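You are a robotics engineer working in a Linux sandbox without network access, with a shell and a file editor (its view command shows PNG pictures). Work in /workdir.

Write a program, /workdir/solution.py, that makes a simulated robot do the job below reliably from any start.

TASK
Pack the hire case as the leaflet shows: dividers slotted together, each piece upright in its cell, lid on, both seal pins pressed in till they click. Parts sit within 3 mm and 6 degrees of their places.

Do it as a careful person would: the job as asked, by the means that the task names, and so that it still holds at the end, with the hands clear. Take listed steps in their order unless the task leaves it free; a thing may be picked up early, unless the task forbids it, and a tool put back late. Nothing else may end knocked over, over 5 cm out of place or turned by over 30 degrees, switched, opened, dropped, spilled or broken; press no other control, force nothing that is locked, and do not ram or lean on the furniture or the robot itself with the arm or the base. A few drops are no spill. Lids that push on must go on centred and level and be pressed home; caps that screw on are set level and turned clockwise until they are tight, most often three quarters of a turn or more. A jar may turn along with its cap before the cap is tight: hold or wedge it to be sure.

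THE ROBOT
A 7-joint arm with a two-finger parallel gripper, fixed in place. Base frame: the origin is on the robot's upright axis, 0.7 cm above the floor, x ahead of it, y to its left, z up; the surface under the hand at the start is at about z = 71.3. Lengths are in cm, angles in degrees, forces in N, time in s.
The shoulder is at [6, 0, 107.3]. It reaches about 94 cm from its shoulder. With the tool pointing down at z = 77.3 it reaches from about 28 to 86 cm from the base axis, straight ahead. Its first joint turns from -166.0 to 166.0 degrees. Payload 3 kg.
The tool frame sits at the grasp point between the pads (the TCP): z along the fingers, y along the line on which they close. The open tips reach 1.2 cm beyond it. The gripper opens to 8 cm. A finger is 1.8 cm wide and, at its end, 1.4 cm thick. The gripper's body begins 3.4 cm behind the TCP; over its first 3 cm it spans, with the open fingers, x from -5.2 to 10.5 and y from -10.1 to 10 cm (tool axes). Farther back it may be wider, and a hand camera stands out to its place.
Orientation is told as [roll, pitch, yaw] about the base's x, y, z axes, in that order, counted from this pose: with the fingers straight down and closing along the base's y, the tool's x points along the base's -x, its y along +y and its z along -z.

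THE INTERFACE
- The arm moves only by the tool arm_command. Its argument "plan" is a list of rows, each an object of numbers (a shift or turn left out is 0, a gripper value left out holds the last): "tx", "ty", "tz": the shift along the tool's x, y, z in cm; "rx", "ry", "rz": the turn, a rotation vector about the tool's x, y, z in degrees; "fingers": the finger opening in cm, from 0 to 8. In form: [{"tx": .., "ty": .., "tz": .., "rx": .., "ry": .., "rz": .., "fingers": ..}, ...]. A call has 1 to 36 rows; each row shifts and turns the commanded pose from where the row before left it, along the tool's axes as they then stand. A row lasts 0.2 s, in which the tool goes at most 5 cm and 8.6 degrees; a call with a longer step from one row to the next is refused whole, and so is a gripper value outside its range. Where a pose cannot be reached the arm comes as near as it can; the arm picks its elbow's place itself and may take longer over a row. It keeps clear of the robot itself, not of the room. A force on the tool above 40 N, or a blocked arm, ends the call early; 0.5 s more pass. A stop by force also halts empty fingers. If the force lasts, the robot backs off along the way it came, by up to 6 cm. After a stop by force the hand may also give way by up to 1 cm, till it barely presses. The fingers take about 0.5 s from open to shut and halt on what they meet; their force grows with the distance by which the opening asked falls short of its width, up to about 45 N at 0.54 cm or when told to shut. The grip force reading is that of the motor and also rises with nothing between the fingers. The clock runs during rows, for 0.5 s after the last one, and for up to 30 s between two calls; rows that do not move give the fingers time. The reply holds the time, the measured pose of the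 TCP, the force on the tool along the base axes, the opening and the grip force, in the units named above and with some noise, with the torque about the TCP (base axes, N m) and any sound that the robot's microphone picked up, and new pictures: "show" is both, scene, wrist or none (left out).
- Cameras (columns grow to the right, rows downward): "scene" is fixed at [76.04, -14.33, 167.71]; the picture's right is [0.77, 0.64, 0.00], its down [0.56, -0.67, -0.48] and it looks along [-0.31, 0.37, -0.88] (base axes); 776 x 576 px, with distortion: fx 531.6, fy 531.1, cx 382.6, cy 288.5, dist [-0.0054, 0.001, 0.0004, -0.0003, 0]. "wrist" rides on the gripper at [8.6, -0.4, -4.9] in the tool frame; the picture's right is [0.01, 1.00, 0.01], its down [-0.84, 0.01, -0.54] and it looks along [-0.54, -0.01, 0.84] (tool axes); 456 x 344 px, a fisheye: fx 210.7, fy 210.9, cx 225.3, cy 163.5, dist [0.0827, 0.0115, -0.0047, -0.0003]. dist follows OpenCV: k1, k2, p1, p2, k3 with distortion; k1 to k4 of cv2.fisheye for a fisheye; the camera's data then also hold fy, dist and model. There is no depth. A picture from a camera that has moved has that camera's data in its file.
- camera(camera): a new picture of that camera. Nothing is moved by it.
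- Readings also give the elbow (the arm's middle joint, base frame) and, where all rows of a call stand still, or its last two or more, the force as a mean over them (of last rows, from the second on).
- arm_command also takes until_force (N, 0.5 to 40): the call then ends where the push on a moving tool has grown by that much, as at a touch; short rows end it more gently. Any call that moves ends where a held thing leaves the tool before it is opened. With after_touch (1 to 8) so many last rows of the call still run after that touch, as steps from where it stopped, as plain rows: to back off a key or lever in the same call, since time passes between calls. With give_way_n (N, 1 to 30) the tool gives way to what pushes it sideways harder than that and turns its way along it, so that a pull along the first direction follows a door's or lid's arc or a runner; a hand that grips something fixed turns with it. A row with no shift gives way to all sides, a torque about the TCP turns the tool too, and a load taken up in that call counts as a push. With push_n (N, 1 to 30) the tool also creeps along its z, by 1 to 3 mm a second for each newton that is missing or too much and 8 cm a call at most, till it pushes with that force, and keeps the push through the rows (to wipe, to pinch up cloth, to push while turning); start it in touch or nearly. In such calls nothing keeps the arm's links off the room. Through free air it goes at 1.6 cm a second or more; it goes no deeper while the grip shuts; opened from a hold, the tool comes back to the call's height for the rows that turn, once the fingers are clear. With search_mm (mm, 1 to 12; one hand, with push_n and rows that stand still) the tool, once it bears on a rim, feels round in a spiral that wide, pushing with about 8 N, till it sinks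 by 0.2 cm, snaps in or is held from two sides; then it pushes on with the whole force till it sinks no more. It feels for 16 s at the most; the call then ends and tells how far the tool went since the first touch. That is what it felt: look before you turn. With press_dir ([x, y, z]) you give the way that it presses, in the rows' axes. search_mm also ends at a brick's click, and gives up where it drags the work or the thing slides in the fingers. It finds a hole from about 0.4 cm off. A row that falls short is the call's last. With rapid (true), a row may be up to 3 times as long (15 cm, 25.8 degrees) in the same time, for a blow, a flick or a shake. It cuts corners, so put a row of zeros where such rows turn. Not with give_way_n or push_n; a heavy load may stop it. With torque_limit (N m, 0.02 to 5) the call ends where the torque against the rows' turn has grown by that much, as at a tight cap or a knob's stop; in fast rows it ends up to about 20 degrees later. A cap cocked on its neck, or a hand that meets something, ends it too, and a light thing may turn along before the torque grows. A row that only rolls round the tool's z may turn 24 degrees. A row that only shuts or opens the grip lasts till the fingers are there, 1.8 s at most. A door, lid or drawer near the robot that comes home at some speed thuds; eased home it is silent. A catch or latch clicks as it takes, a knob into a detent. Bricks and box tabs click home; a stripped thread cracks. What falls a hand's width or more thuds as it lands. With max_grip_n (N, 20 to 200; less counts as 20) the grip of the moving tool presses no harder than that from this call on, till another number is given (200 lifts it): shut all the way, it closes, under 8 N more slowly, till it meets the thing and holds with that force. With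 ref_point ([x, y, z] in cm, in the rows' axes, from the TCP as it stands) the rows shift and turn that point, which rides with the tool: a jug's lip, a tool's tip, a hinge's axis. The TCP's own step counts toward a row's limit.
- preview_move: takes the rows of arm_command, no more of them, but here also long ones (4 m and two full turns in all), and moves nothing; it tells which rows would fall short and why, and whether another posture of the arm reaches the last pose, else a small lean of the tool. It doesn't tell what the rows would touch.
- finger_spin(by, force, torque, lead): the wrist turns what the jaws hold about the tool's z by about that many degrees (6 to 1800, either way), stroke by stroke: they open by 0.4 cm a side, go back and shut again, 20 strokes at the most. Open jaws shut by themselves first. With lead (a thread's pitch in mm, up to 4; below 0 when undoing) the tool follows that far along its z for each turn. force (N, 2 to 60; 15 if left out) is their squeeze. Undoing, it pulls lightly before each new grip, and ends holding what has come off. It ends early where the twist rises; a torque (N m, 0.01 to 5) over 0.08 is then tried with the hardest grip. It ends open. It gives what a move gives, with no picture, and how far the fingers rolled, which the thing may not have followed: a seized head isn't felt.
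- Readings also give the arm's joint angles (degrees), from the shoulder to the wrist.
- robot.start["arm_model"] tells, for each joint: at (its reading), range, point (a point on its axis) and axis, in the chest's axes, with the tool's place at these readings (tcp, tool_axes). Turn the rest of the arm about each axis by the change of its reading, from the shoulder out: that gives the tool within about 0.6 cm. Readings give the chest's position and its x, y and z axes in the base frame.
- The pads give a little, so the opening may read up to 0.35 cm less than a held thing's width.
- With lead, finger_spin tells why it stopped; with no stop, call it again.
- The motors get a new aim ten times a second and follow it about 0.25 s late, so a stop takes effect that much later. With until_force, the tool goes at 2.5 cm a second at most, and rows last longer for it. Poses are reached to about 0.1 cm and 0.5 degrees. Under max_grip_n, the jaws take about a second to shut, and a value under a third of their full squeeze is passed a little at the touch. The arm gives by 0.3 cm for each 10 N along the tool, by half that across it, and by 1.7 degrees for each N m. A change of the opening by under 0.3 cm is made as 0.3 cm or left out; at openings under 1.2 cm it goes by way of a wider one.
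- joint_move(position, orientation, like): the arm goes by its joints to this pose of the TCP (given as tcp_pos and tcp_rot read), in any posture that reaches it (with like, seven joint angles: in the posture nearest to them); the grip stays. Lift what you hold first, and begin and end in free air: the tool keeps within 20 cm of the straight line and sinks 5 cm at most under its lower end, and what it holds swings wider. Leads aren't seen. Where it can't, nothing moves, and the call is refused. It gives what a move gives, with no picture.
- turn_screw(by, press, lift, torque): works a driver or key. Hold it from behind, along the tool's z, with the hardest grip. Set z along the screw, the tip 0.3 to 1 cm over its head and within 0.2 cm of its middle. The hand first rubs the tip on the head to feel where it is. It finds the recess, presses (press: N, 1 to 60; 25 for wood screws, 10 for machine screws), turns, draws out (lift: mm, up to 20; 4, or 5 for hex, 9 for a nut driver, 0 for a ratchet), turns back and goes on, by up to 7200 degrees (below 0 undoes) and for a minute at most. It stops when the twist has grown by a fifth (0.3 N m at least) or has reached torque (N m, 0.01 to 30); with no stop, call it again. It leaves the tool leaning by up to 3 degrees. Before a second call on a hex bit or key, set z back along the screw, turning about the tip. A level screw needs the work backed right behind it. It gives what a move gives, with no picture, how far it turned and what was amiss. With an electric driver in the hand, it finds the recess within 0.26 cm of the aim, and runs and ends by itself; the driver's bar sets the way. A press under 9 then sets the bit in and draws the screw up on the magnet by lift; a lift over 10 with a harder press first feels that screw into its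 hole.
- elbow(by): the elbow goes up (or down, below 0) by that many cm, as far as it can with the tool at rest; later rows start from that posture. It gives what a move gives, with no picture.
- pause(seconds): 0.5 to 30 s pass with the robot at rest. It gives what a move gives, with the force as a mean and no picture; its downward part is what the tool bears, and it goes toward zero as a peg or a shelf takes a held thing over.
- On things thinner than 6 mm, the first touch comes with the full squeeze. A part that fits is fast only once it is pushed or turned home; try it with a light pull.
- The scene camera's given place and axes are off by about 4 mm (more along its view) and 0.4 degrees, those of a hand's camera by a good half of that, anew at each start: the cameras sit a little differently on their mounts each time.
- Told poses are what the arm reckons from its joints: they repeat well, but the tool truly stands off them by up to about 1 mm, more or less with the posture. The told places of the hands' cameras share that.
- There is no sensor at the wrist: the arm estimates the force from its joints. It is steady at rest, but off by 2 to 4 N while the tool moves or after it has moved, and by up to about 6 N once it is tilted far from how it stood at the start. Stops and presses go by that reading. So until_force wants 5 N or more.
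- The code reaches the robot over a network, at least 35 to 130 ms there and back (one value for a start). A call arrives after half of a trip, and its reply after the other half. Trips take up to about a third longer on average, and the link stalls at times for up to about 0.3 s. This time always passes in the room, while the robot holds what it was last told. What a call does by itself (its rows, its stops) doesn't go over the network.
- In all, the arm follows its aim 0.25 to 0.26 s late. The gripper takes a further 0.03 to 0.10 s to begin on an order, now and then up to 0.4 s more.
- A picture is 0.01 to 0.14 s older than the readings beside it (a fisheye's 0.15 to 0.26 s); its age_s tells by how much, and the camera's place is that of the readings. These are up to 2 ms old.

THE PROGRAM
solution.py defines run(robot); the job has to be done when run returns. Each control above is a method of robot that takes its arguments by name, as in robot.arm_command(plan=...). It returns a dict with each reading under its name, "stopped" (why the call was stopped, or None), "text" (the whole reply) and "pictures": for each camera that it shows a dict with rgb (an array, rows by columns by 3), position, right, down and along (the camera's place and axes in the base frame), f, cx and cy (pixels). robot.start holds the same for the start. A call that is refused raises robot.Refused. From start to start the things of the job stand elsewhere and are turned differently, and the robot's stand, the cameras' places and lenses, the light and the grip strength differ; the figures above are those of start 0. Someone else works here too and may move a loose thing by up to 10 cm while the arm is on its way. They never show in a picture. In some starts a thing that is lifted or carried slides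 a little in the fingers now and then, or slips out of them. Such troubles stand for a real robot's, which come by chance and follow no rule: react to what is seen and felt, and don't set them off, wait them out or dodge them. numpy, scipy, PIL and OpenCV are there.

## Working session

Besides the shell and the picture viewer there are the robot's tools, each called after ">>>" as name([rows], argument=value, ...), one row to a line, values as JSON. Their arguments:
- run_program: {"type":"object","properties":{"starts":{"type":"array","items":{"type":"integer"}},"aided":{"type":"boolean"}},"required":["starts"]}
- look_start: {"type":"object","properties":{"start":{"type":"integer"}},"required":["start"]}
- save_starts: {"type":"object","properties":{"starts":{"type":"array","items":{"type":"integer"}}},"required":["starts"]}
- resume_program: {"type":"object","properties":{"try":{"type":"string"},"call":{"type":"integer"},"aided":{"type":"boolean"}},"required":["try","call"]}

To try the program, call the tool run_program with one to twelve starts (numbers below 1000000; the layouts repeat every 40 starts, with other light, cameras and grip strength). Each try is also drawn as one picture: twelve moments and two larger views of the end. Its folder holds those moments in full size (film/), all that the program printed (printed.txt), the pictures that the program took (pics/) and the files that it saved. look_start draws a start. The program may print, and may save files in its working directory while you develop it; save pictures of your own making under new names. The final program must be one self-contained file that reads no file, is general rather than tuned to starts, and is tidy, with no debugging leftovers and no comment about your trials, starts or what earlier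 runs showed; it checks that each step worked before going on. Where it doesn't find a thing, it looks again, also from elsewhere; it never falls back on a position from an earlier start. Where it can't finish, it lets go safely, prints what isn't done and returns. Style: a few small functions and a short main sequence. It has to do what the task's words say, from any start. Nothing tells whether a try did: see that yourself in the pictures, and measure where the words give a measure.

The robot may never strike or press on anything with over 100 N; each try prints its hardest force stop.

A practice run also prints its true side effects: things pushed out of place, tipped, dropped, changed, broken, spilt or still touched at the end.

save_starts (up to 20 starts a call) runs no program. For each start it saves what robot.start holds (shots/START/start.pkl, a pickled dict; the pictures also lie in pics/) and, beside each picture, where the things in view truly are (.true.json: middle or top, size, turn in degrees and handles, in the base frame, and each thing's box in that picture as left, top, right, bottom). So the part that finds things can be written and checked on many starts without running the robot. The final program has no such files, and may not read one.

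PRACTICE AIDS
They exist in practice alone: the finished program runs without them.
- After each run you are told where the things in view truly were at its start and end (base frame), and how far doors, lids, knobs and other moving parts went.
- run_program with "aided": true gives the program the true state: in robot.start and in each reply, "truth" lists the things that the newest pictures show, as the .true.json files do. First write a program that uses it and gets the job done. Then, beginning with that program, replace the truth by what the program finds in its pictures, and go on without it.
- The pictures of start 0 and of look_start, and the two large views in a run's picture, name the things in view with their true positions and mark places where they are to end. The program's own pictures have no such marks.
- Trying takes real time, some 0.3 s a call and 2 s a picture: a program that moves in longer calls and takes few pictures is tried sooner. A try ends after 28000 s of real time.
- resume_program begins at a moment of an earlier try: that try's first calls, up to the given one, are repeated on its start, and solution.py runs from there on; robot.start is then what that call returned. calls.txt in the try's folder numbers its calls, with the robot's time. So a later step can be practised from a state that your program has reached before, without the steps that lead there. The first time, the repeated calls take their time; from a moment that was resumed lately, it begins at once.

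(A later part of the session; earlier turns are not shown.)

```bash
cd /workdir && cat src/a_base.py src/a_fit.py
```

```text
"""Packs the hire case: dividers, twelve pieces, the lid and both seal pins.

Lengths are in cm and angles in degrees. The parts' sizes are nominal ones; they are
multiplied by a scale that is measured on the case.
"""
from dataclasses import dataclass, field, replace
from itertools import product

import cv2
import numpy as np
from scipy import ndimage
from scipy.optimize import least_squares
from scipy.spatial.transform import Rotation

X, Y, Z = np.eye(3)

# The robot.
DOWN = np.diag([-1.0, 1.0, -1.0])
SHOULDER = np.array([6.0, 0.0, 107.3])
WRIST_BEHIND, WRIST_ASIDE, WRIST_REACH = 20.7, 8.8, (21.5, 71.3)
YAW_RANGE = (-95.0, 185.0)      # in which the hand turns easily, against the arm's heading
TIP, FINGER_WIDTH, FINGER_THICKNESS = 1.2, 1.8, 1.4
ROUGH_WORK_HEIGHT = 72.0

# The parts. The case's frame lies on the mat under its middle, with x along the case.
MAT_SIZE, MAT_THICKNESS = np.array([84.8, 33.6]), 0.6
CELL, WALL, FLOOR = 6.0, 0.3, 0.4
RIM = np.array([12.15, 9.15, 4.4])
LEDGE = np.array([12.75, 9.75, 3.2])
LUG = np.array([15.8, 1.5, 3.2])
HOLE_X, HOLE_RADIUS = 14.65, 0.4


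class Trouble(Exception):
    """A step didn't work out."""


# ---------------------------------------------------------------- geometry

def unit(v):
    return v / np.maximum(np.linalg.norm(v, axis=-1, keepdims=True), 1e-9)


def norm(v):
    return np.linalg.norm(v, axis=-1)


def flat(v):
    return v * [1.0, 1.0, 0.0]


def turn(vector):
    """The matrix of a rotation vector."""
    return cv2.Rodrigues(np.radians(np.asarray(vector, float)))[0]


def turn_vector(matrix):
    return Rotation.from_matrix(matrix).as_rotvec(degrees=True)


def swing(a, b):
    """The shortest rotation vector that takes direction a to direction b."""
    axis = np.cross(a, b)
    return unit(axis) * np.degrees(np.arctan2(norm(axis), a @ b))


def heading(v):
    return np.degrees(np.arctan2(v[1], v[0]))


def towards(yaw):
    return turn(yaw * Z)[:, 0]


def wrap(angle, period=360.0):
    return (angle + period / 2) % period - period / 2


@dataclass
class Pose:
    """A place and axes; pose @ pose composes, pose(points) maps points out of the frame."""
    p: np.ndarray
    R: np.ndarray = field(default_factory=lambda: np.eye(3))

    def __call__(self, points):
        return self.p + np.asarray(points) @ self.R.T

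    def __matmul__(self, other):
        return Pose(self(other.p), self.R @ other.R)

    def local(self, points):
        return (points - self.p) @ self.R

    def inverse(self):
        return Pose(-self.p @ self.R, self.R.T)

    def shifted(self, by):
        return Pose(self.p + by, self.R)

    def nudged(self, step):
        """Shifted by step[:3] and turned by step[3:6], in its own axes."""
        return self @ Pose(np.asarray(step[:3], float), turn(step[3:6]))

    @property
    def yaw(self):
        return heading(self.R[:, 0])


def grid(xs, ys, z=0.0):
    """Points on a level plane, as rows (y) by columns (x) by 3."""
    x, y = np.meshgrid(xs, ys)
    return np.stack([x, y, np.full(x.shape, z)], -1)


# ---------------------------------------------------------------- pictures

def sample(image, pixels):
    """The image's values at pixels of any shape, interpolated."""
    spots = pixels.reshape(-1, 2).astype(np.float32)
    padded = np.pad(spots, ((0, -len(spots) % 512 or 512), (0, 0))).reshape(-1, 512, 2)
    values = cv2.remap(image, padded, None, cv2.INTER_LINEAR, borderMode=cv2.BORDER_REPLICATE)
    values = values.reshape((-1,) + image.shape[2:])[:len(spots)]
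    return values.reshape(pixels.shape[:-1] + image.shape[2:])


class View:
    """A picture with its camera. Colours are logarithms, so that light only adds to them."""

    def __init__(self, picture, mount=None, tool=None, opening=None):
        self.data, self.tool = picture, tool
        self.mount = np.zeros(6) if mount is None else mount
        axes = np.array([picture["right"], picture["down"], picture["along"]]).T
        self.told = Pose(np.array(picture["position"]), Rotation.from_matrix(axes).as_matrix())
        self.colour = cv2.GaussianBlur(np.log(picture["rgb"].astype(np.float32) + 12), (0, 0), 0.6)
        self.clear = self._clear_pixels(opening)

    @property
    def camera(self):
        return self.told.nudged(self.mount)

    def project(self, points):
        x, y, z = np.moveaxis(self.camera.local(points), -1, 0)
        data, k = self.data, self.data["dist"]
        r = np.hypot(x, y) + 1e-9
        if data["model"] == "fisheye":
            t = np.minimum(np.arctan2(r, z), 1.5)
            gain = t * np.polyval([k[3], k[2], k[1], k[0], 1], t * t) / r
        else:
            t = np.minimum(r / np.maximum(z, 1e-3), 1.5)
            gain = t * np.polyval([k[4], k[1], k[0], 1], t * t) / r
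        return np.stack([data["f"] * gain * x + data["cx"], data["fy"] * gain * y + data["cy"]], -1)

    def shows(self, pixels):
        return sample(self.clear, pixels) > 0.99

    def blot(self, mask, points):
        """Zeroes the mask where the convex hull of the points appears."""
        hull = cv2.convexHull(np.round(self.project(points)).astype(np.int32))
        cv2.fillConvexPoly(mask, hull, 0)

    def _clear_pixels(self, opening):
        """1 where the picture shows the room: not its border, its black corners or the hand."""
        dark = cv2.blur(self.data["rgb"].max(2), (5, 5)) < 12
        patches = ndimage.label(dark)[0]
        corners = patches[[0, 0, -1, -1], [0, -1, 0, -1]]
        mask = np.float32(~(dark & np.isin(patches, corners)))
        if self.tool is not None:
            for solid in hand_solids(opening):
                self.blot(mask, self.tool(solid))
        return cv2.erode(mask, np.ones((9, 9)), borderValue=0)


def box_corners(xs, ys, zs):
    return np.array(list(product(xs, ys, zs)), float)


def hand_solids(opening):
    """Convex pieces of the fingers and of the palm, in the tool's frame."""
    solids = [box_corners((-2.4, 2.4), (y, y + 2), (-3.4, -7)) for y in range(-10, 10, 2)]
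    for side in (-1, 1):
        inner = opening / 2 - 0.1
        tip = box_corners((-1, 1), side * (inner + np.array([0, 1.7])), (TIP, -0.9))
        root = box_corners((-1.2, 1.2), side * (inner + np.array([0, 2.9])), (-2.4, -3.8))
        solids += [tip, np.vstack([tip[1::2], root])]
    return solids


# ---------------------------------------------------------------- the arm

def hand(yaw, pitch=0.0):
    """The tool's axes with the camera facing yaw; pitch raises the camera's side."""
    return turn(yaw * Z) @ turn(pitch * Y) @ DOWN


def outward(point):
    return heading(point - SHOULDER)


def polar(pose):
    """A tool pose as heading, radius, height, the hand's own yaw and its lean."""
    azimuth = outward(pose.p)
    axes = turn(-azimuth * Z) @ pose.R
    lean = swing(-Z, axes[:, 2])
    middle = np.mean(YAW_RANGE)
    yaw = wrap(heading(-(turn(-lean) @ axes)[:, 0]) - middle) + middle
    return np.array([azimuth, norm(flat(pose.p - SHOULDER)), pose.p[2], yaw, *lean[:2]])


def from_polar(values):
    azimuth, radius, height, yaw, *lean = values
    return Pose(flat(SHOULDER) + radius * towards(azimuth) + height * Z,
                turn(azimuth * Z) @ turn([*lean, 0]) @ hand(yaw))


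def stretch(pose):
    """The distance from the shoulder to the wrist."""
    along = pose.R[:, 2]
    behind = pose.p - WRIST_BEHIND * along - SHOULDER
    return norm(behind - WRIST_ASIDE * unit(behind - (behind @ along) * along))


def strain(pose):
    """How awkward a pose is for the arm: 0 in the middle of its ranges, infinite beyond them."""
    yaw, length = polar(pose)[3], stretch(pose)
    if not WRIST_REACH[0] < length < WRIST_REACH[1]:
        return np.inf
    return max(YAW_RANGE[0] - yaw, yaw - YAW_RANGE[1], 0) / 10 + abs(yaw - np.mean(YAW_RANGE)) / 400


def within_reach(pose):
    """The pose, moved towards or away from the robot as far as the arm's length asks."""
    out = towards(outward(pose.p))
    for _ in range(60):
        excess = stretch(pose) - np.clip(stretch(pose), *WRIST_REACH)
        if abs(excess) < 0.01:
            break
        pose = pose.shifted(-excess * out)
    return pose


def straight(start, end, step):
    """Poses along a straight line, one for each row."""
    spin = turn_vector(start.R.T @ end.R)
    count = int(max(norm(end.p - start.p) / step, norm(spin) / min(8.0, 8 * step))) + 1
    return [Pose(start.p + t * (end.p - start.p), start.R @ turn(t * spin))
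            for t in np.arange(1, count + 1) / count]


def sweep(start, end):
    """Poses on an arc round the robot, on which the last joint stays in its range."""
    a, b = polar(start), polar(end)
    change = b - a
    way = norm([np.radians(change[0]) * max(a[1], b[1]), change[1], change[2]])
    spin = abs(change[0] + change[3]) + norm(change[4:])
    count = int(max(way / 4.4, spin / 7.8)) + 1
    knots = [within_reach(from_polar(a + change * i / count)) for i in range(1, count)]
    return [pose for p, q in zip([start] + knots, knots + [end]) for pose in straight(p, q, 4.9)]


def rows_through(poses):
    steps = [a.inverse() @ b for a, b in zip(poses, poses[1:])]
    return [dict(zip(("tx", "ty", "tz", "rx", "ry", "rz"), map(float, [*step.p, *turn_vector(step.R)])))
            for step in steps]


def squeeze(width):
    """The opening to ask for in order to hold a thing of this width."""
    return max(0.4 * width - 0.1, 0.03)


class Arm:
    """Moves the tool by absolute poses and keeps the latest readings."""

    def __init__(self, robot):
        self.robot = robot
        self.mount = np.zeros(6)        # correction of the hand camera's told pose
        self._read(robot.start)
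        self.aim = self.pose
        self.eye = self.pose.local(np.array(robot.start["pictures"]["wrist"]["position"]))

    def _read(self, reply):
        self.reply, self.opening = reply, reply["width"]
        turned = Rotation.from_euler("xyz", reply["tcp_rot"], degrees=True).as_matrix()
        self.pose = Pose(np.array(reply["tcp_pos"], float), turned @ DOWN)

    def view(self):
        return View(self.reply["pictures"]["wrist"], self.mount, self.pose, self.opening)

    def follow(self, poses, fingers=None, show="none", until_force=None):
        """Runs through the poses. Returns False where a touch, as asked for, ended that early."""
        guard = {"until_force": until_force} if until_force else {}
        for first in range(0, len(poses), 36):
            start, part = self.aim, poses[first:first + 36]
            rows = rows_through([start] + part)
            if fingers is not None:
                rows[0]["fingers"] = float(np.clip(fingers, 0, 8))
            self._read(self.robot.arm_command(plan=rows, show="none" if poses[first + 36:] else show, **guard))
            self.aim = part[-1]
            if "as much as was asked" in (self.reply["stopped"] or ""):
                way = unit(self.aim.p - start.p)
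                self.aim = self.aim.shifted((self.pose.p - self.aim.p) @ way * way)
                return False
            self._check_stop()
        return True

    def grip(self, *openings):
        """Moves the fingers through the openings, one for each row."""
        rows = [{"fingers": float(min(opening, 8))} for opening in openings + openings[-1:] * 2]
        self._read(self.robot.arm_command(plan=rows))
        self._check_stop()

    def close_on(self, width):
        """Comes up to a thing of this width before squeezing it, so that the pads don't strike it."""
        near = width + 0.05
        self.grip(*np.arange(near, self.opening - 0.3, 0.6)[::-1], near, near, squeeze(width))

    def _check_stop(self):
        if self.reply["stopped"] or "out of reach" in self.reply["text"]:
            self.aim = self.pose
            raise Trouble(self.reply["stopped"] or "a pose is out of reach")

    def feel(self, pose, force=7, step=0.5):
        """Goes slowly towards the pose. Returns whether it got there without meeting anything."""
        return self.follow(straight(self.aim, pose, step), until_force=force)

    def shift(self, by, step=0.7):
        self.follow(straight(self.aim, self.aim.shifted(by), step))

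    def sink(self, depth, force=6, step=0.2):
        """Goes down until it meets something, by the depth at most. Returns whether it did."""
        return not self.feel(self.aim.shifted(-depth * Z), force, step)

    def route(self, pose, height):
        """Poses that lead up to the height, across and down to the pose."""
        if norm(flat(pose.p - self.aim.p)) < 1.5 and norm(turn_vector(self.aim.R.T @ pose.R)) < 5:
            return straight(self.aim, pose, 2.5)
        up = within_reach(self.aim.shifted(max(height - self.aim.p[2], 0) * Z))
        over = within_reach(pose.shifted(max(height - pose.p[2], 0) * Z))
        return straight(self.aim, up, 2.5) + sweep(up, over) + straight(over, pose, 2.0)

    def can_follow(self, poses):
        knots = poses[::-(len(poses) // 36 + 1)][::-1]
        return "would fall short" not in self.robot.preview_move(plan=rows_through([self.aim] + knots))

    def vantages(self, target, distance, yaw, slant):
        """Poses whose camera looks down on the target, those nearest to the yaw and slant first."""
        for extra, aside, ahead in product((0, 8, -8, 16, -16, 24, 32, 40), (0, 30, -30), (28, 38, 18)):
            facing = outward(target) + yaw + aside
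            ray = turn(facing * Z) @ turn(-(slant + extra) * Y) @ -Z
            axes = hand(facing, ahead - slant - extra)
            yield Pose(target - distance * ray - axes @ self.eye, axes)


# ---------------------------------------------------------------- fitting models to pictures
# An edge is a pair of close points, directed so that the thing lies to its left.

GREEN = np.array([-0.4, 1.0, -0.6], np.float32)
RED = np.array([1.0, -1.0, 0.0], np.float32)
BLUE = np.array([-0.5, -0.5, 1.0], np.float32)
ORANGE = np.array([1.0, -0.5, -0.5], np.float32)
LIGHT = np.full(3, 1 / 3, np.float32)


def more(colour):
    """The contrast of a thing that has more of this colour than what is beside it."""
    return lambda steps, zoom: steps @ colour


def differs(steps, zoom):
    """The contrast of a thing of any colour."""
    return norm(steps) / np.sqrt(3)


def stripe(colour, width):
    """The contrast of a narrow face whose middle runs along the edge."""
    def contrast(steps, zoom):
        rise, half = steps @ colour, round(2 * np.clip(width * zoom, 2, 8))
        return np.sqrt(np.roll(rise, half, 1).clip(0) * np.roll(-rise, -half, 1).clip(0))
    return contrast


def edges_along(corners, spacing):
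    """Edges at even distances along a chain of points."""
    corners = np.asarray(corners, float)
    way = np.r_[0, np.cumsum(norm(np.diff(corners, axis=0)))]
    count = max(round(way[-1] / spacing), 1)
    at = (np.arange(count)[:, None] + [0.5, 0.52]) * way[-1] / count
    return np.stack([np.interp(at, way, column) for column in corners.T], -1)


def ring(radius, z=0.0, count=36):
    angles = np.linspace(0, 2 * np.pi, count + 1)
    return np.c_[radius * np.cos(angles), radius * np.sin(angles), np.full(count + 1, z)]


def rectangle(x, y, z):
    return np.array([[x, -y, z], [x, y, z], [-x, y, z], [-x, -y, z], [x, -y, z]])


def both_ends(edges):
    return np.vstack([edges, edges * [-1, -1, 1]])


def silhouette(view, pose, solids, spacing):
    """The edges round the picture of a thing that is made of convex solids."""
    hulls = [solid[cv2.convexHull(np.float32(view.project(pose(solid))), None, True, False)[:, 0]]
             for solid in solids]
    parts = [unhidden(view, pose, edges_along(np.vstack([hull, hull[:1]]), spacing),
                      [pose(other) for other in hulls if other is not hull]) for hull in hulls]
    return np.vstack(parts)


def unhidden(view, pose, edges, solids):
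    """Those of a thing's edges that the solids don't cover."""
    mask = np.ones_like(view.clear)
    for solid in solids:
        view.blot(mask, solid)
    return edges[sample(mask, view.project(pose(edges[:, 0]))) > 0.99]


def edge_pixels(view, edges):
    """Where edges appear, and their normals towards the thing."""
    ends = view.project(edges)
    along = unit(ends[..., 1, :] - ends[..., 0, :])
    return ends[..., 0, :], along[..., ::-1] * [1, -1]


def find_edges(view, edges, contrast, span):
    """The best step in colour within span pixels of each edge: pixels, normals and strengths."""
    pixels, normals = edge_pixels(view, edges)
    offsets = np.arange(-span - 5, span + 5.1, 0.25)
    line = pixels[:, None] + offsets[:, None] * normals[:, None]
    aside = normals[:, None, ::-1] * [1, -1]
    colours = np.mean([sample(view.colour, line + k * aside) for k in (-1, 0, 1)], 0)
    zoom = view.data["f"] * np.sum(1 / norm(edges[:, 0] - view.told.p)) / max(len(edges), 1)
    steps = contrast(ndimage.gaussian_filter1d(colours[:, 6:] - colours[:, :-6], 1.0, axis=1), zoom)
    before, here, after, offsets = steps[:, 16:-18], steps[:, 17:-17], steps[:, 18:-16], offsets[20:-20]
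    peaks = np.where((here >= before) & (here > after), np.maximum(here, 0), 0)
    best = np.arange(len(edges)), np.argmax(np.sqrt(peaks) / (1 + (offsets / span) ** 2), 1)
    bend = np.minimum(before - 2 * here + after, -1e-9)
    found = offsets[best[1]] + np.clip((before - after) / bend, -1, 1)[best] / 8
    return pixels + found[:, None] * normals, normals, peaks[best]


@dataclass
class Fit:
    pose: Pose
    growth: float       # the thing's size against the model's
    support: float      # the share of the edges in view that are where the model has them


def refine(views, pose, model, doubt, spans=(5, 3, 2)):
    """Moves a model until its edges meet those in the pictures.

    model(view, pose) lists (edges, contrast). doubt tells how unsure the start is: three shifts
    and three turns in the thing's axes, then, if wanted, its growth and the hand camera's mount.
    """
    doubt = np.pad(np.array(doubt, float), (0, 13 - len(doubt)))
    spread = np.diag(doubt)[:, doubt > 0]
    mount, first_mount = views[0].mount, views[0].mount.copy()

    def apply(free):
        values = spread @ free
        mount[:] = first_mount + values[7:]
        return pose.nudged(values), 1 + values[6]

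    def misses(free):
        placed, growth = apply(free)
        return np.concatenate([np.sum((view.project(placed(points * growth)) - pixels) * normals, 1)
                               for view, points, pixels, normals in matches])

    def cost(free):
        miss = misses(free) / (0.25 * span)
        return np.r_[np.sign(miss) * np.sqrt(np.log1p(miss ** 2)), free]

    free = np.zeros(spread.shape[1])
    for span in spans:
        (placed, growth), matches, in_view = apply(free), [], 0
        for view in views:
            parts, slack = [], np.clip(20 / norm(view.camera.p - placed.p), 1, 2)
            for edges, contrast in model(view, placed):
                edges = edges[view.shows(view.project(placed(edges[:, 0] * growth)))]
                pixels, normals, strength = find_edges(view, placed(edges * growth), contrast, slack * span)
                parts.append([values[strength > 0.03] for values in (edges[:, 0], pixels, normals / slack)])
                in_view += len(edges)
            matches.append((view, *map(np.vstack, zip(*parts))))
        free = least_squares(cost, free, method="lm", ftol=1e-3).x
    return Fit(*apply(free), np.sum(np.abs(misses(free)) < 0.9) / max(in_view, 12))


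def best_fit(views, guesses, model, doubt, spans):
    return max((refine(views, guess, model, doubt, spans) for guess in guesses), key=lambda fit: fit.support)
```

```bash
cd /workdir && cat src/b_case.py src/c_cups.py src/d_parts.py
```

```text
# ---------------------------------------------------------------- finding the mat and the case


def plan_view(views, points, feature):
    """A feature of the colours at the points, averaged over the views that show them."""
    total, weight = 0.0, 0.0
    for view in views:
        pixels = view.project(points)
        shown = view.shows(pixels)
        if shown.any():
            values = feature(sample(cv2.blur(view.colour, (3, 3)), pixels), shown)
            total, weight = total + values * shown, weight + shown
    return np.float32(total / np.maximum(weight, 1) + np.zeros(points.shape[:-1]))


def greenness(colours, shown):
    """1 on the mat and -1 on the grey things around it."""
    green = colours @ GREEN
    grey, full = np.percentile(green[shown], [40, 96])
    return np.clip(4 * (green - grey) / max(full - grey, 0.05) - 2, -1, 1)


def match_shape(image, points, shape, reach, yaws):
    """Slides and turns the weights shape(x, y) over a plan view: the best score and pose."""
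    step = norm(points[0, 1] - points[0, 0])
    offsets = np.arange(-int(reach / step), int(reach / step) + 1) * step
    best = (-np.inf, None)
    for yaw in yaws:
        x, y, _ = np.moveaxis(grid(offsets, offsets) @ turn(yaw * Z), -1, 0)
        weights = np.float32(shape(x, y))
        scores = cv2.filter2D(image, -1, weights / np.abs(weights).sum(), borderType=cv2.BORDER_CONSTANT)
        at = np.unravel_index(scores.argmax(), scores.shape)
        if scores[at] > best[0]:
            best = (scores[at], Pose(points[at], turn(yaw * Z)))
    return best


def outside(x, y, half):
    """How far points lie outside a rectangle round the origin; below 0 within it."""
    dx, dy = np.abs(x) - half[0], np.abs(y) - half[1]
    return np.hypot(np.maximum(dx, 0), np.maximum(dy, 0)) + np.minimum(np.maximum(dx, dy), 0)


def facing_away(pose):
    """The pose or its half turn, whichever has its y pointing away from the robot."""
    return pose if pose.R[:, 1] @ (pose.p - SHOULDER) > 0 else pose.nudged([0, 0, 0, 0, 0, 180])


def spot_mat(views, height):
    """The rough pose of the green mat, or None."""
    def shape(x, y):
        out = outside(x, y, MAT_SIZE / 2)
        return np.where(out < 0, 0.3 + 0.7 * (out > -5), -1.0 * (out < 6))

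    points = grid(np.arange(-35, 115.0), np.arange(-85, 110.0), height)
    score, pose = match_shape(plan_view(views, points, greenness), points, shape, 54, range(0, 180, 3))
    return facing_away(pose) if score > 0.15 else None


def spot_case(views, near):
    """The rough pose of the case, which stands out from the mat, within 15 cm of a pose."""
    def shape(x, y):
        out = np.minimum(outside(x, y, LEDGE), outside(x, y, LUG))
        return np.where(out < 0, -0.4 - 0.6 * (out > -2.5), 1.0 * (out < 2.5))

    points = near.p + grid(*[np.arange(-30, 30, 0.4)] * 2, LEDGE[2])
    image = plan_view(views, points, greenness)
    pose = match_shape(image, points, shape, 20, near.yaw + np.arange(-40, 40, 1.5))[1]
    return pose.shifted(-LEDGE[2] * Z)


def lug_edges(height):
    x, y, _ = LUG
    return both_ends(edges_along([[x - 2.4, -y, height], [x, -y, height], [x, y, height], [x - 2.4, y, height]], 0.4))


def hole_edges(radius, height):
    return both_ends(edges_along(ring(radius, height) + HOLE_X * X, 0.16))


def case_model(scale):
    rim = edges_along(rectangle(*RIM - [WALL / 2, WALL / 2, 0]), 0.7)
    lugs, holes = lug_edges(LUG[2]), hole_edges(HOLE_RADIUS, LUG[2])

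    def model(view, pose):
        body = [pose(scale * rectangle(*RIM))]
        return [(scale * rim, stripe(LIGHT, WALL)),
                (unhidden(view, pose, scale * lugs, body), more(LIGHT + BLUE / 2)),
                (unhidden(view, pose, scale * holes, body), more(-LIGHT))]
    return model


def fit_mat(views, pose, scale):
    edges = edges_along(rectangle(*scale * MAT_SIZE / 2, 0), 1.5)
    return refine(views, pose, lambda *_: [(edges, more(GREEN))], (4, 2, 0, 0, 0, 3), (30, 15, 6, 3)).pose


LEAFLET_SIZE, LEAFLET_SLOPE = (42.0, 31.0), 58.0


def find_leaflet(views, mat):
    """The sloping plane behind the mat on which the print is the same in all pictures."""
    marks = [np.tanh(3 * cv2.morphologyEx(view.colour @ LIGHT, cv2.MORPH_BLACKHAT, np.ones((9, 9)))) for view in views]
    prints = [cv2.GaussianBlur(mark, (0, 0), 2) - cv2.GaussianBlur(mark, (0, 0), 7) for mark in marks]
    xs = np.arange(-45, 45.0)

    def agreement(y, yaw):
        plane = mat.nudged([0, y, -MAT_THICKNESS, 0, 0, yaw]).nudged([0, 0, 0, LEAFLET_SLOPE, 0, 0])
        pixels = [view.project(plane(grid(xs, np.arange(5, 31.0)))) for view in views]
        values = np.array([sample(ink, at) * view.shows(at) for view, ink, at in zip(views, prints, pixels)])
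        alike = np.mean(values.sum(0) ** 2 - np.sum(values ** 2, 0), 0)
        alike = ndimage.uniform_filter1d(alike, int(LEAFLET_SIZE[0]), mode="constant")
        return alike.max(), y, yaw, plane.nudged([xs[alike.argmax()], 0, 0, 0, 0, 0])

    _, y, yaw, _ = max(agreement(y, yaw) for y in np.arange(17, 42, 1.2) for yaw in range(-32, 33, 4))
    return max(agreement(y + dy, yaw + by) for dy in (-1, -0.5, 0, 0.5, 1) for by in (-3, -1.5, 0, 1.5, 3))[-1]


# ---------------------------------------------------------------- finding the pieces

@dataclass(frozen=True, eq=False)
class Kind:
    name: str
    height: float
    base: float         # radius at the foot
    colour: np.ndarray


VOTIVE = Kind("votive glass", 5.8, 2.1, ORANGE)
SHOT = Kind("shot glass", 6.0, 2.0, -LIGHT)
POT = Kind("sauce pot", 5.6, 1.95, BLUE)
CUP_RADIUS = 2.32


@dataclass(eq=False)
class Cup:
    kind: Kind
    pose: Pose          # at the middle of its foot, with z towards its mouth
    support: float = 1.0


def cup_solid(kind, scale):
    return scale * np.vstack([ring(kind.base, 0.15), ring(CUP_RADIUS - 0.05, kind.height - 0.1)])


def wall_edges(eye, kind, scale, count):
    """The bounds of a cup's wall as seen from eyes in its frame, and which are on its outline."""
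    low, high = cup_solid(kind, scale)[[0, -1]]
    slope = (high - low)[0] / (high - low)[2]
    facing = np.arctan2(eye[..., 1:2], eye[..., :1])
    grazing = np.arccos(np.clip((low[0] + slope * eye[..., 2:]) / (norm(eye[..., :2])[..., None] + 1e-6), 0, 1))
    around = np.linspace(-np.pi, np.pi, count, endpoint=False) + 0 * facing
    near = np.where(np.abs(around) < grazing, 1.0, -1.0)
    up = np.linspace(0.1, 0.9, count // 3) + 0 * facing
    one = np.ones_like(up)
    angle = facing + np.concatenate([around, around, grazing * one, -grazing * one], -1)
    share = np.concatenate([0 * near, 1 + 0 * near, up, up], -1)
    by_angle = np.concatenate([near, -near, 0 * one, 0 * one], -1)
    by_share = np.concatenate([0 * near, 0 * near, one, -one], -1)
    angle, share = (np.stack([a, a + 0.01 * b], -1) for a, b in ((angle, by_angle), (share, by_share)))
    radius, _, z = np.moveaxis(low + share[..., None] * (high - low), -1, 0)
    outline = np.concatenate([near > 0, near < 0, grazing * one > 0, grazing * one > 0], -1)
    return np.stack([radius * np.cos(angle), radius * np.sin(angle), z], -1), outline, by_share == 0


def cup_model(kind, scale):
    """Clear glass darkens what lies behind its wall; the others show an outline and a bright rim."""
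    rim = scale * edges_along(ring(CUP_RADIUS - 0.17, kind.height - 0.06), 0.3)

    def model(view, pose):
        eye = pose.local(view.camera.p)
        edges, outline, level = wall_edges(eye, kind, scale, 30)
        if kind is SHOT:
            return [(edges[outline | level], more(kind.colour))]
        from_above = eye[2] > scale * kind.height + 1
        return [(edges[outline], more(kind.colour))] + [(rim, stripe(LIGHT, 0.3))] * int(from_above)
    return model


def mouth_model(kind, scale):
    """A packed cup as seen from straight above."""
    rings = [(2.32, LIGHT + BLUE)] if kind is SHOT else [(2.4, kind.colour + LIGHT / 2), (2.0, -LIGHT)]
    parts = [(scale * edges_along(ring(radius, kind.height - 0.06), 0.3), more(colour)) for radius, colour in rings]
    return lambda view, pose: parts


def cup_scores(views, feet, scale):
    """For each kind, how well the pictures fit an upright cup at each of the points."""
    total, weight = np.zeros((3, len(feet))), np.full(len(feet), 0.3)
    for view in views:
        eye = view.camera.p - feet
        near = (norm(eye[:, :2]) < np.minimum(1.1 * eye[:, 2], 27)) & view.shows(view.project(feet + 3 * Z))
        edges, outline, level = wall_edges(eye[near], VOTIVE, scale, 12)
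        pixels, normals = edge_pixels(view, edges + feet[near, None, None])
        trust = 25 / norm(eye[near])
        across = 2.2 * trust[:, None, None] * normals
        colour = cv2.GaussianBlur(view.colour, (0, 0), 0.9)
        steps = sample(colour, pixels + across) - sample(colour, pixels - across)
        shown = view.shows(pixels) * trust[:, None] ** 2
        for row, (kind, used, full) in enumerate(((VOTIVE, outline, 0.3), (POT, outline, 0.2), (SHOT, outline | level, 0.08))):
            total[row, near] += np.sum(np.tanh(steps @ kind.colour / full) * shown * used, 1) / used.sum(1)
        weight[near] += shown.mean(1)
    return total / weight


def lean(pose):
    return norm(swing(Z, pose.R[:, 2]))


def past_mat(point, mat, scale):
    return outside(*mat.local(point).T[:2], scale * MAT_SIZE / 2)


def on_ground(point, mat, scale):
    """The point on the mat or the table below this one."""
    return flat(point) + (mat.p[2] - MAT_THICKNESS * (past_mat(point, mat, scale) > 0)) * Z


def nearest_views(views, point, count):
    showing = [view for view in views if view.shows(view.project(point))] or views
    return sorted(showing, key=lambda view: norm(view.camera.p - point))[:count]


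def fit_cup(views, kind, pose, mat, scale):
    """A standing cup is on the mat or on the table, or it leans on the mat's edge."""
    views, model = nearest_views(views, pose([0, 0, 3]), 4), cup_model(kind, scale)
    fit = refine(views, pose, model, (0.6, 0.6, 0.3, 7, 7), (6, 4, 3, 2))
    if lean(fit.pose) < 5 or not -0.8 < past_mat(fit.pose.p, mat, scale) < 2.6:
        foot = on_ground(fit.pose([0, 0, 4]), mat, scale)
        fit = refine(views, Pose(foot), model, (0.3, 0.3), (3, 2))
    return Cup(kind, fit.pose, fit.support)


def apart(cup, point):
    return norm(flat(cup.pose([0, 0, 3]) - point))


def find_cups(views, feet, mat, scale):
    """The standing cups over a grid of points, the plainest first."""
    scores = cup_scores(views, feet.reshape(-1, 3), scale).reshape((3,) + feet.shape[:2])
    found = []
    for kind, score, least in zip((VOTIVE, POT, SHOT), scores, (0.3, 0.3, 0.14)):
        peaks = (score == ndimage.maximum_filter(score, 7)) & (score > least)
        for value, foot in sorted(zip(score[peaks], feet[peaks]), key=lambda pair: -pair[0])[:100]:
            if all(apart(cup, foot) > 3.6 for cup in found if cup.support > 0.45):
                found.append(fit_cup(views, kind, Pose(foot), mat, scale))
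                found[-1].support = 0.6 * found[-1].support + 0.4 * value
    cups = []
    for cup in sorted(found, key=lambda cup: -cup.support):
        if cup.support > 0.28 and all(apart(other, cup.pose([0, 0, 3])) > 3.8 for other in cups):
            cups.append(cup)
    return cups


# ---------------------------------------------------------------- finding dividers, lid and pins

LONG, SHORT, DIVIDER_HEIGHT = 23.4, 17.4, 3.85
LID = np.array([12.62, 9.6, 3.75])
HANDLE = np.array([2.55, 0.6, 5.95])
TAB_THICKNESS, TAB_HOLE_RADIUS = 0.6, 0.5
HOLDER_RADIUS, HOLDER_HEIGHT = 0.88, 2.45
HEAD_RADIUS, HEAD_HEIGHT, SHANK_RADIUS, SHANK_LENGTH = 1.03, 1.55, 0.39, 2.3


@dataclass(eq=False)
class Divider:
    length: float
    pose: Pose          # at the middle of its lower edge, with x along it
    support: float = 1.0


def divider_model(length, scale):
    x, z = scale * length / 2, scale * DIVIDER_HEIGHT
    top = edges_along([[-x, 0, z], [x, 0, z]], 0.5)
    ends = both_ends(edges_along([[x, -0.06, z], [x, 0.06, z]], 0.04))
    return lambda view, pose: [(top, stripe(LIGHT + ORANGE / 3, WALL)), (ends, more(LIGHT + ORANGE))]


def streaks(colours, shown):
    """Thin, bright, brown lines."""
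    image = cv2.GaussianBlur(colours @ (LIGHT + ORANGE), (0, 0), 0.6)
    return np.tanh(cv2.morphologyEx(image, cv2.MORPH_TOPHAT, np.ones((9, 9))) / 0.6)


def find_dividers(views, area, scale):
    """The dividers that stand on edge within about 20 cm of a pose, by their top edges."""
    points = area(grid(np.arange(-24, 24, 0.1), np.arange(-17, 17, 0.1), scale * DIVIDER_HEIGHT))
    image = plan_view(views, points, streaks)
    bright = points[(image > 0.25) & (image > 1.25 * cv2.blur(image, (7, 7)))]
    dividers = []
    for _ in range(8):
        line = best_line(bright, area)
        x, y, _ = line.local(bright).T
        run = np.sort(x[np.abs(y) < 0.2])
        run = max(np.split(run, np.nonzero(np.diff(run) > 1.3)[0] + 1), key=len)
        bright = bright[np.abs(y) > 0.4]
        if len(run) > 80 and np.ptp(run) > 0.7 * SHORT:
            length = min((LONG, SHORT), key=lambda size: abs(scale * size - np.ptp(run)))
            pose = line.nudged([(run[0] + run[-1]) / 2, 0, 0, 0, 0, 0])
            fit = refine(views, pose, divider_model(length, scale), (1, 0.2, 0, 0, 0, 1), (4, 2))
            dividers.append(Divider(length, fit.pose, fit.support))
    return [divider for divider in dividers if divider.support > 0.4]


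def best_line(points, area):
    """The level line with the most points on it, as a pose."""
    bins = np.arange(-30, 30, 0.1)
    frames = [area.nudged([0, 0, 0, 0, 0, yaw]) for yaw in np.arange(-90, 90, 0.5)]
    votes = np.array([np.histogram(frame.local(points)[:, 1], len(bins), (-30.05, 29.95))[0] for frame in frames])
    row, column = np.unravel_index(ndimage.gaussian_filter1d(votes * 1.0, 1).argmax(), votes.shape)
    return frames[row].nudged([0, bins[column], 0, 0, 0, 0])


def lid_model(scale):
    top = scale * edges_along(rectangle(*LID), 1.0)
    tabs = scale * np.vstack([lug_edges(TAB_THICKNESS), hole_edges(TAB_HOLE_RADIUS, TAB_THICKNESS)[:, ::-1]])
    handle = scale * np.vstack([rectangle(*HANDLE), rectangle(*HANDLE[:2], LID[2] + 0.1)])

    def model(view, pose):
        return [(top, differs), (silhouette(view, pose, [handle], 0.35), differs),
                (unhidden(view, pose, tabs, [pose(scale * rectangle(*LID))]), more(LIGHT + BLUE))]
    return model


def edginess(views, points):
    """A plan view of the edges that the pictures agree on."""
    def feature(colours, shown):
        smooth = cv2.GaussianBlur(colours, (0, 0), 0.8)
        return np.tanh(norm(np.hypot(*np.gradient(smooth, axis=(0, 1)))) / 0.06)
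    return plan_view(views, points, feature)


def find_lid(views, area, scale):
    """The lid within about 15 cm of a pose: a plain rectangle with the handle in its middle."""
    def shape(x, y):
        out, handle = outside(x, y, scale * LID), outside(x, y, scale * HANDLE)
        return np.select([handle < 0.3, handle < 1, out < -0.6, out < 0.3], [3.0, 0.0, -0.25, 1.0])

    points = area.p + grid(*[np.arange(-26, 26, 0.25)] * 2, scale * LID[2])
    pose = match_shape(edginess(views, points), points, shape, 17, np.arange(0, 180, 2))[1]
    return refine(views, pose.shifted(-scale * LID[2] * Z), lid_model(scale), (0.5, 0.5, 0.2, 1, 1, 2), (6, 4, 2, 2))


def pin_solids(scale):
    """The pin's frame lies under its head, with z away from its tip."""
    head = [ring(HEAD_RADIUS), ring(HEAD_RADIUS, HEAD_HEIGHT - 0.24), ring(HEAD_RADIUS - 0.24, HEAD_HEIGHT)]
    shank = [ring(SHANK_RADIUS), ring(SHANK_RADIUS, 0.28 - SHANK_LENGTH), ring(0.2, -SHANK_LENGTH)]
    return [scale * np.vstack(head), scale * np.vstack(shank)]


def pin_model(scale):
    return lambda view, pose: [(silhouette(view, pose, pin_solids(scale), 0.2), more(RED))]


def head_model(scale):
    return lambda view, pose: [(silhouette(view, pose, pin_solids(scale)[:1], 0.2), more(RED))]


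def lying(point, yaw):
    """The pose of a round thing on its side: z towards the yaw, x up."""
    return Pose(point, turn(yaw * Z) @ np.array([Z, -Y, X]).T)


def red_spots(views, points):
    """The points of a level grid at which the pictures agree on something red, reddest first."""
    def redness(colours, shown):
        return np.clip(colours @ RED - np.median(colours[shown] @ RED) - 0.15, 0, 0.6)

    image = cv2.GaussianBlur(plan_view(views, points, redness), (0, 0), 1.2)
    peaks = (image == ndimage.maximum_filter(image, 7)) & (image > 0.15)
    return points[peaks][np.argsort(-image[peaks])]


def fit_pin(views, head, mat, scale):
    """The best fit of a lying pin with its head near the point. On the mat's edge it may slope."""
    uneven = abs(past_mat(head, mat, scale)) < 3
    head = on_ground(head, mat, scale) + scale * Z
    guesses = [lying(head - 0.6 * towards(yaw), yaw) for yaw in range(0, 360, 30)]
    return best_fit(views, guesses, pin_model(scale), (0.1 * uneven, 0.6, 0.6, 20, 10 * uneven), (6, 4, 2))


def find_holders(views, mat, scale):
    """The feet of the two white tubes that stand on the mat."""
    def shape(x, y):
        r = np.hypot(x, y) / HOLDER_RADIUS
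        return np.select([r < 0.5, r < 1, r < 1.25], [-1.0, 1.0, -0.9])

    points = mat(grid(np.arange(-20, 20, 0.1), np.arange(-17, -6, 0.1), scale * HOLDER_HEIGHT))
    image, feet = plan_view(views, points, lambda colours, shown: colours @ LIGHT), []
    image -= np.median(image)
    for _ in range(2):
        top = match_shape(image, points, shape, 1.2, [0])[1].p
        image[norm(points - top) < 1.5] = 0
        feet.append(top - scale * HOLDER_HEIGHT * Z)
    return feet
```

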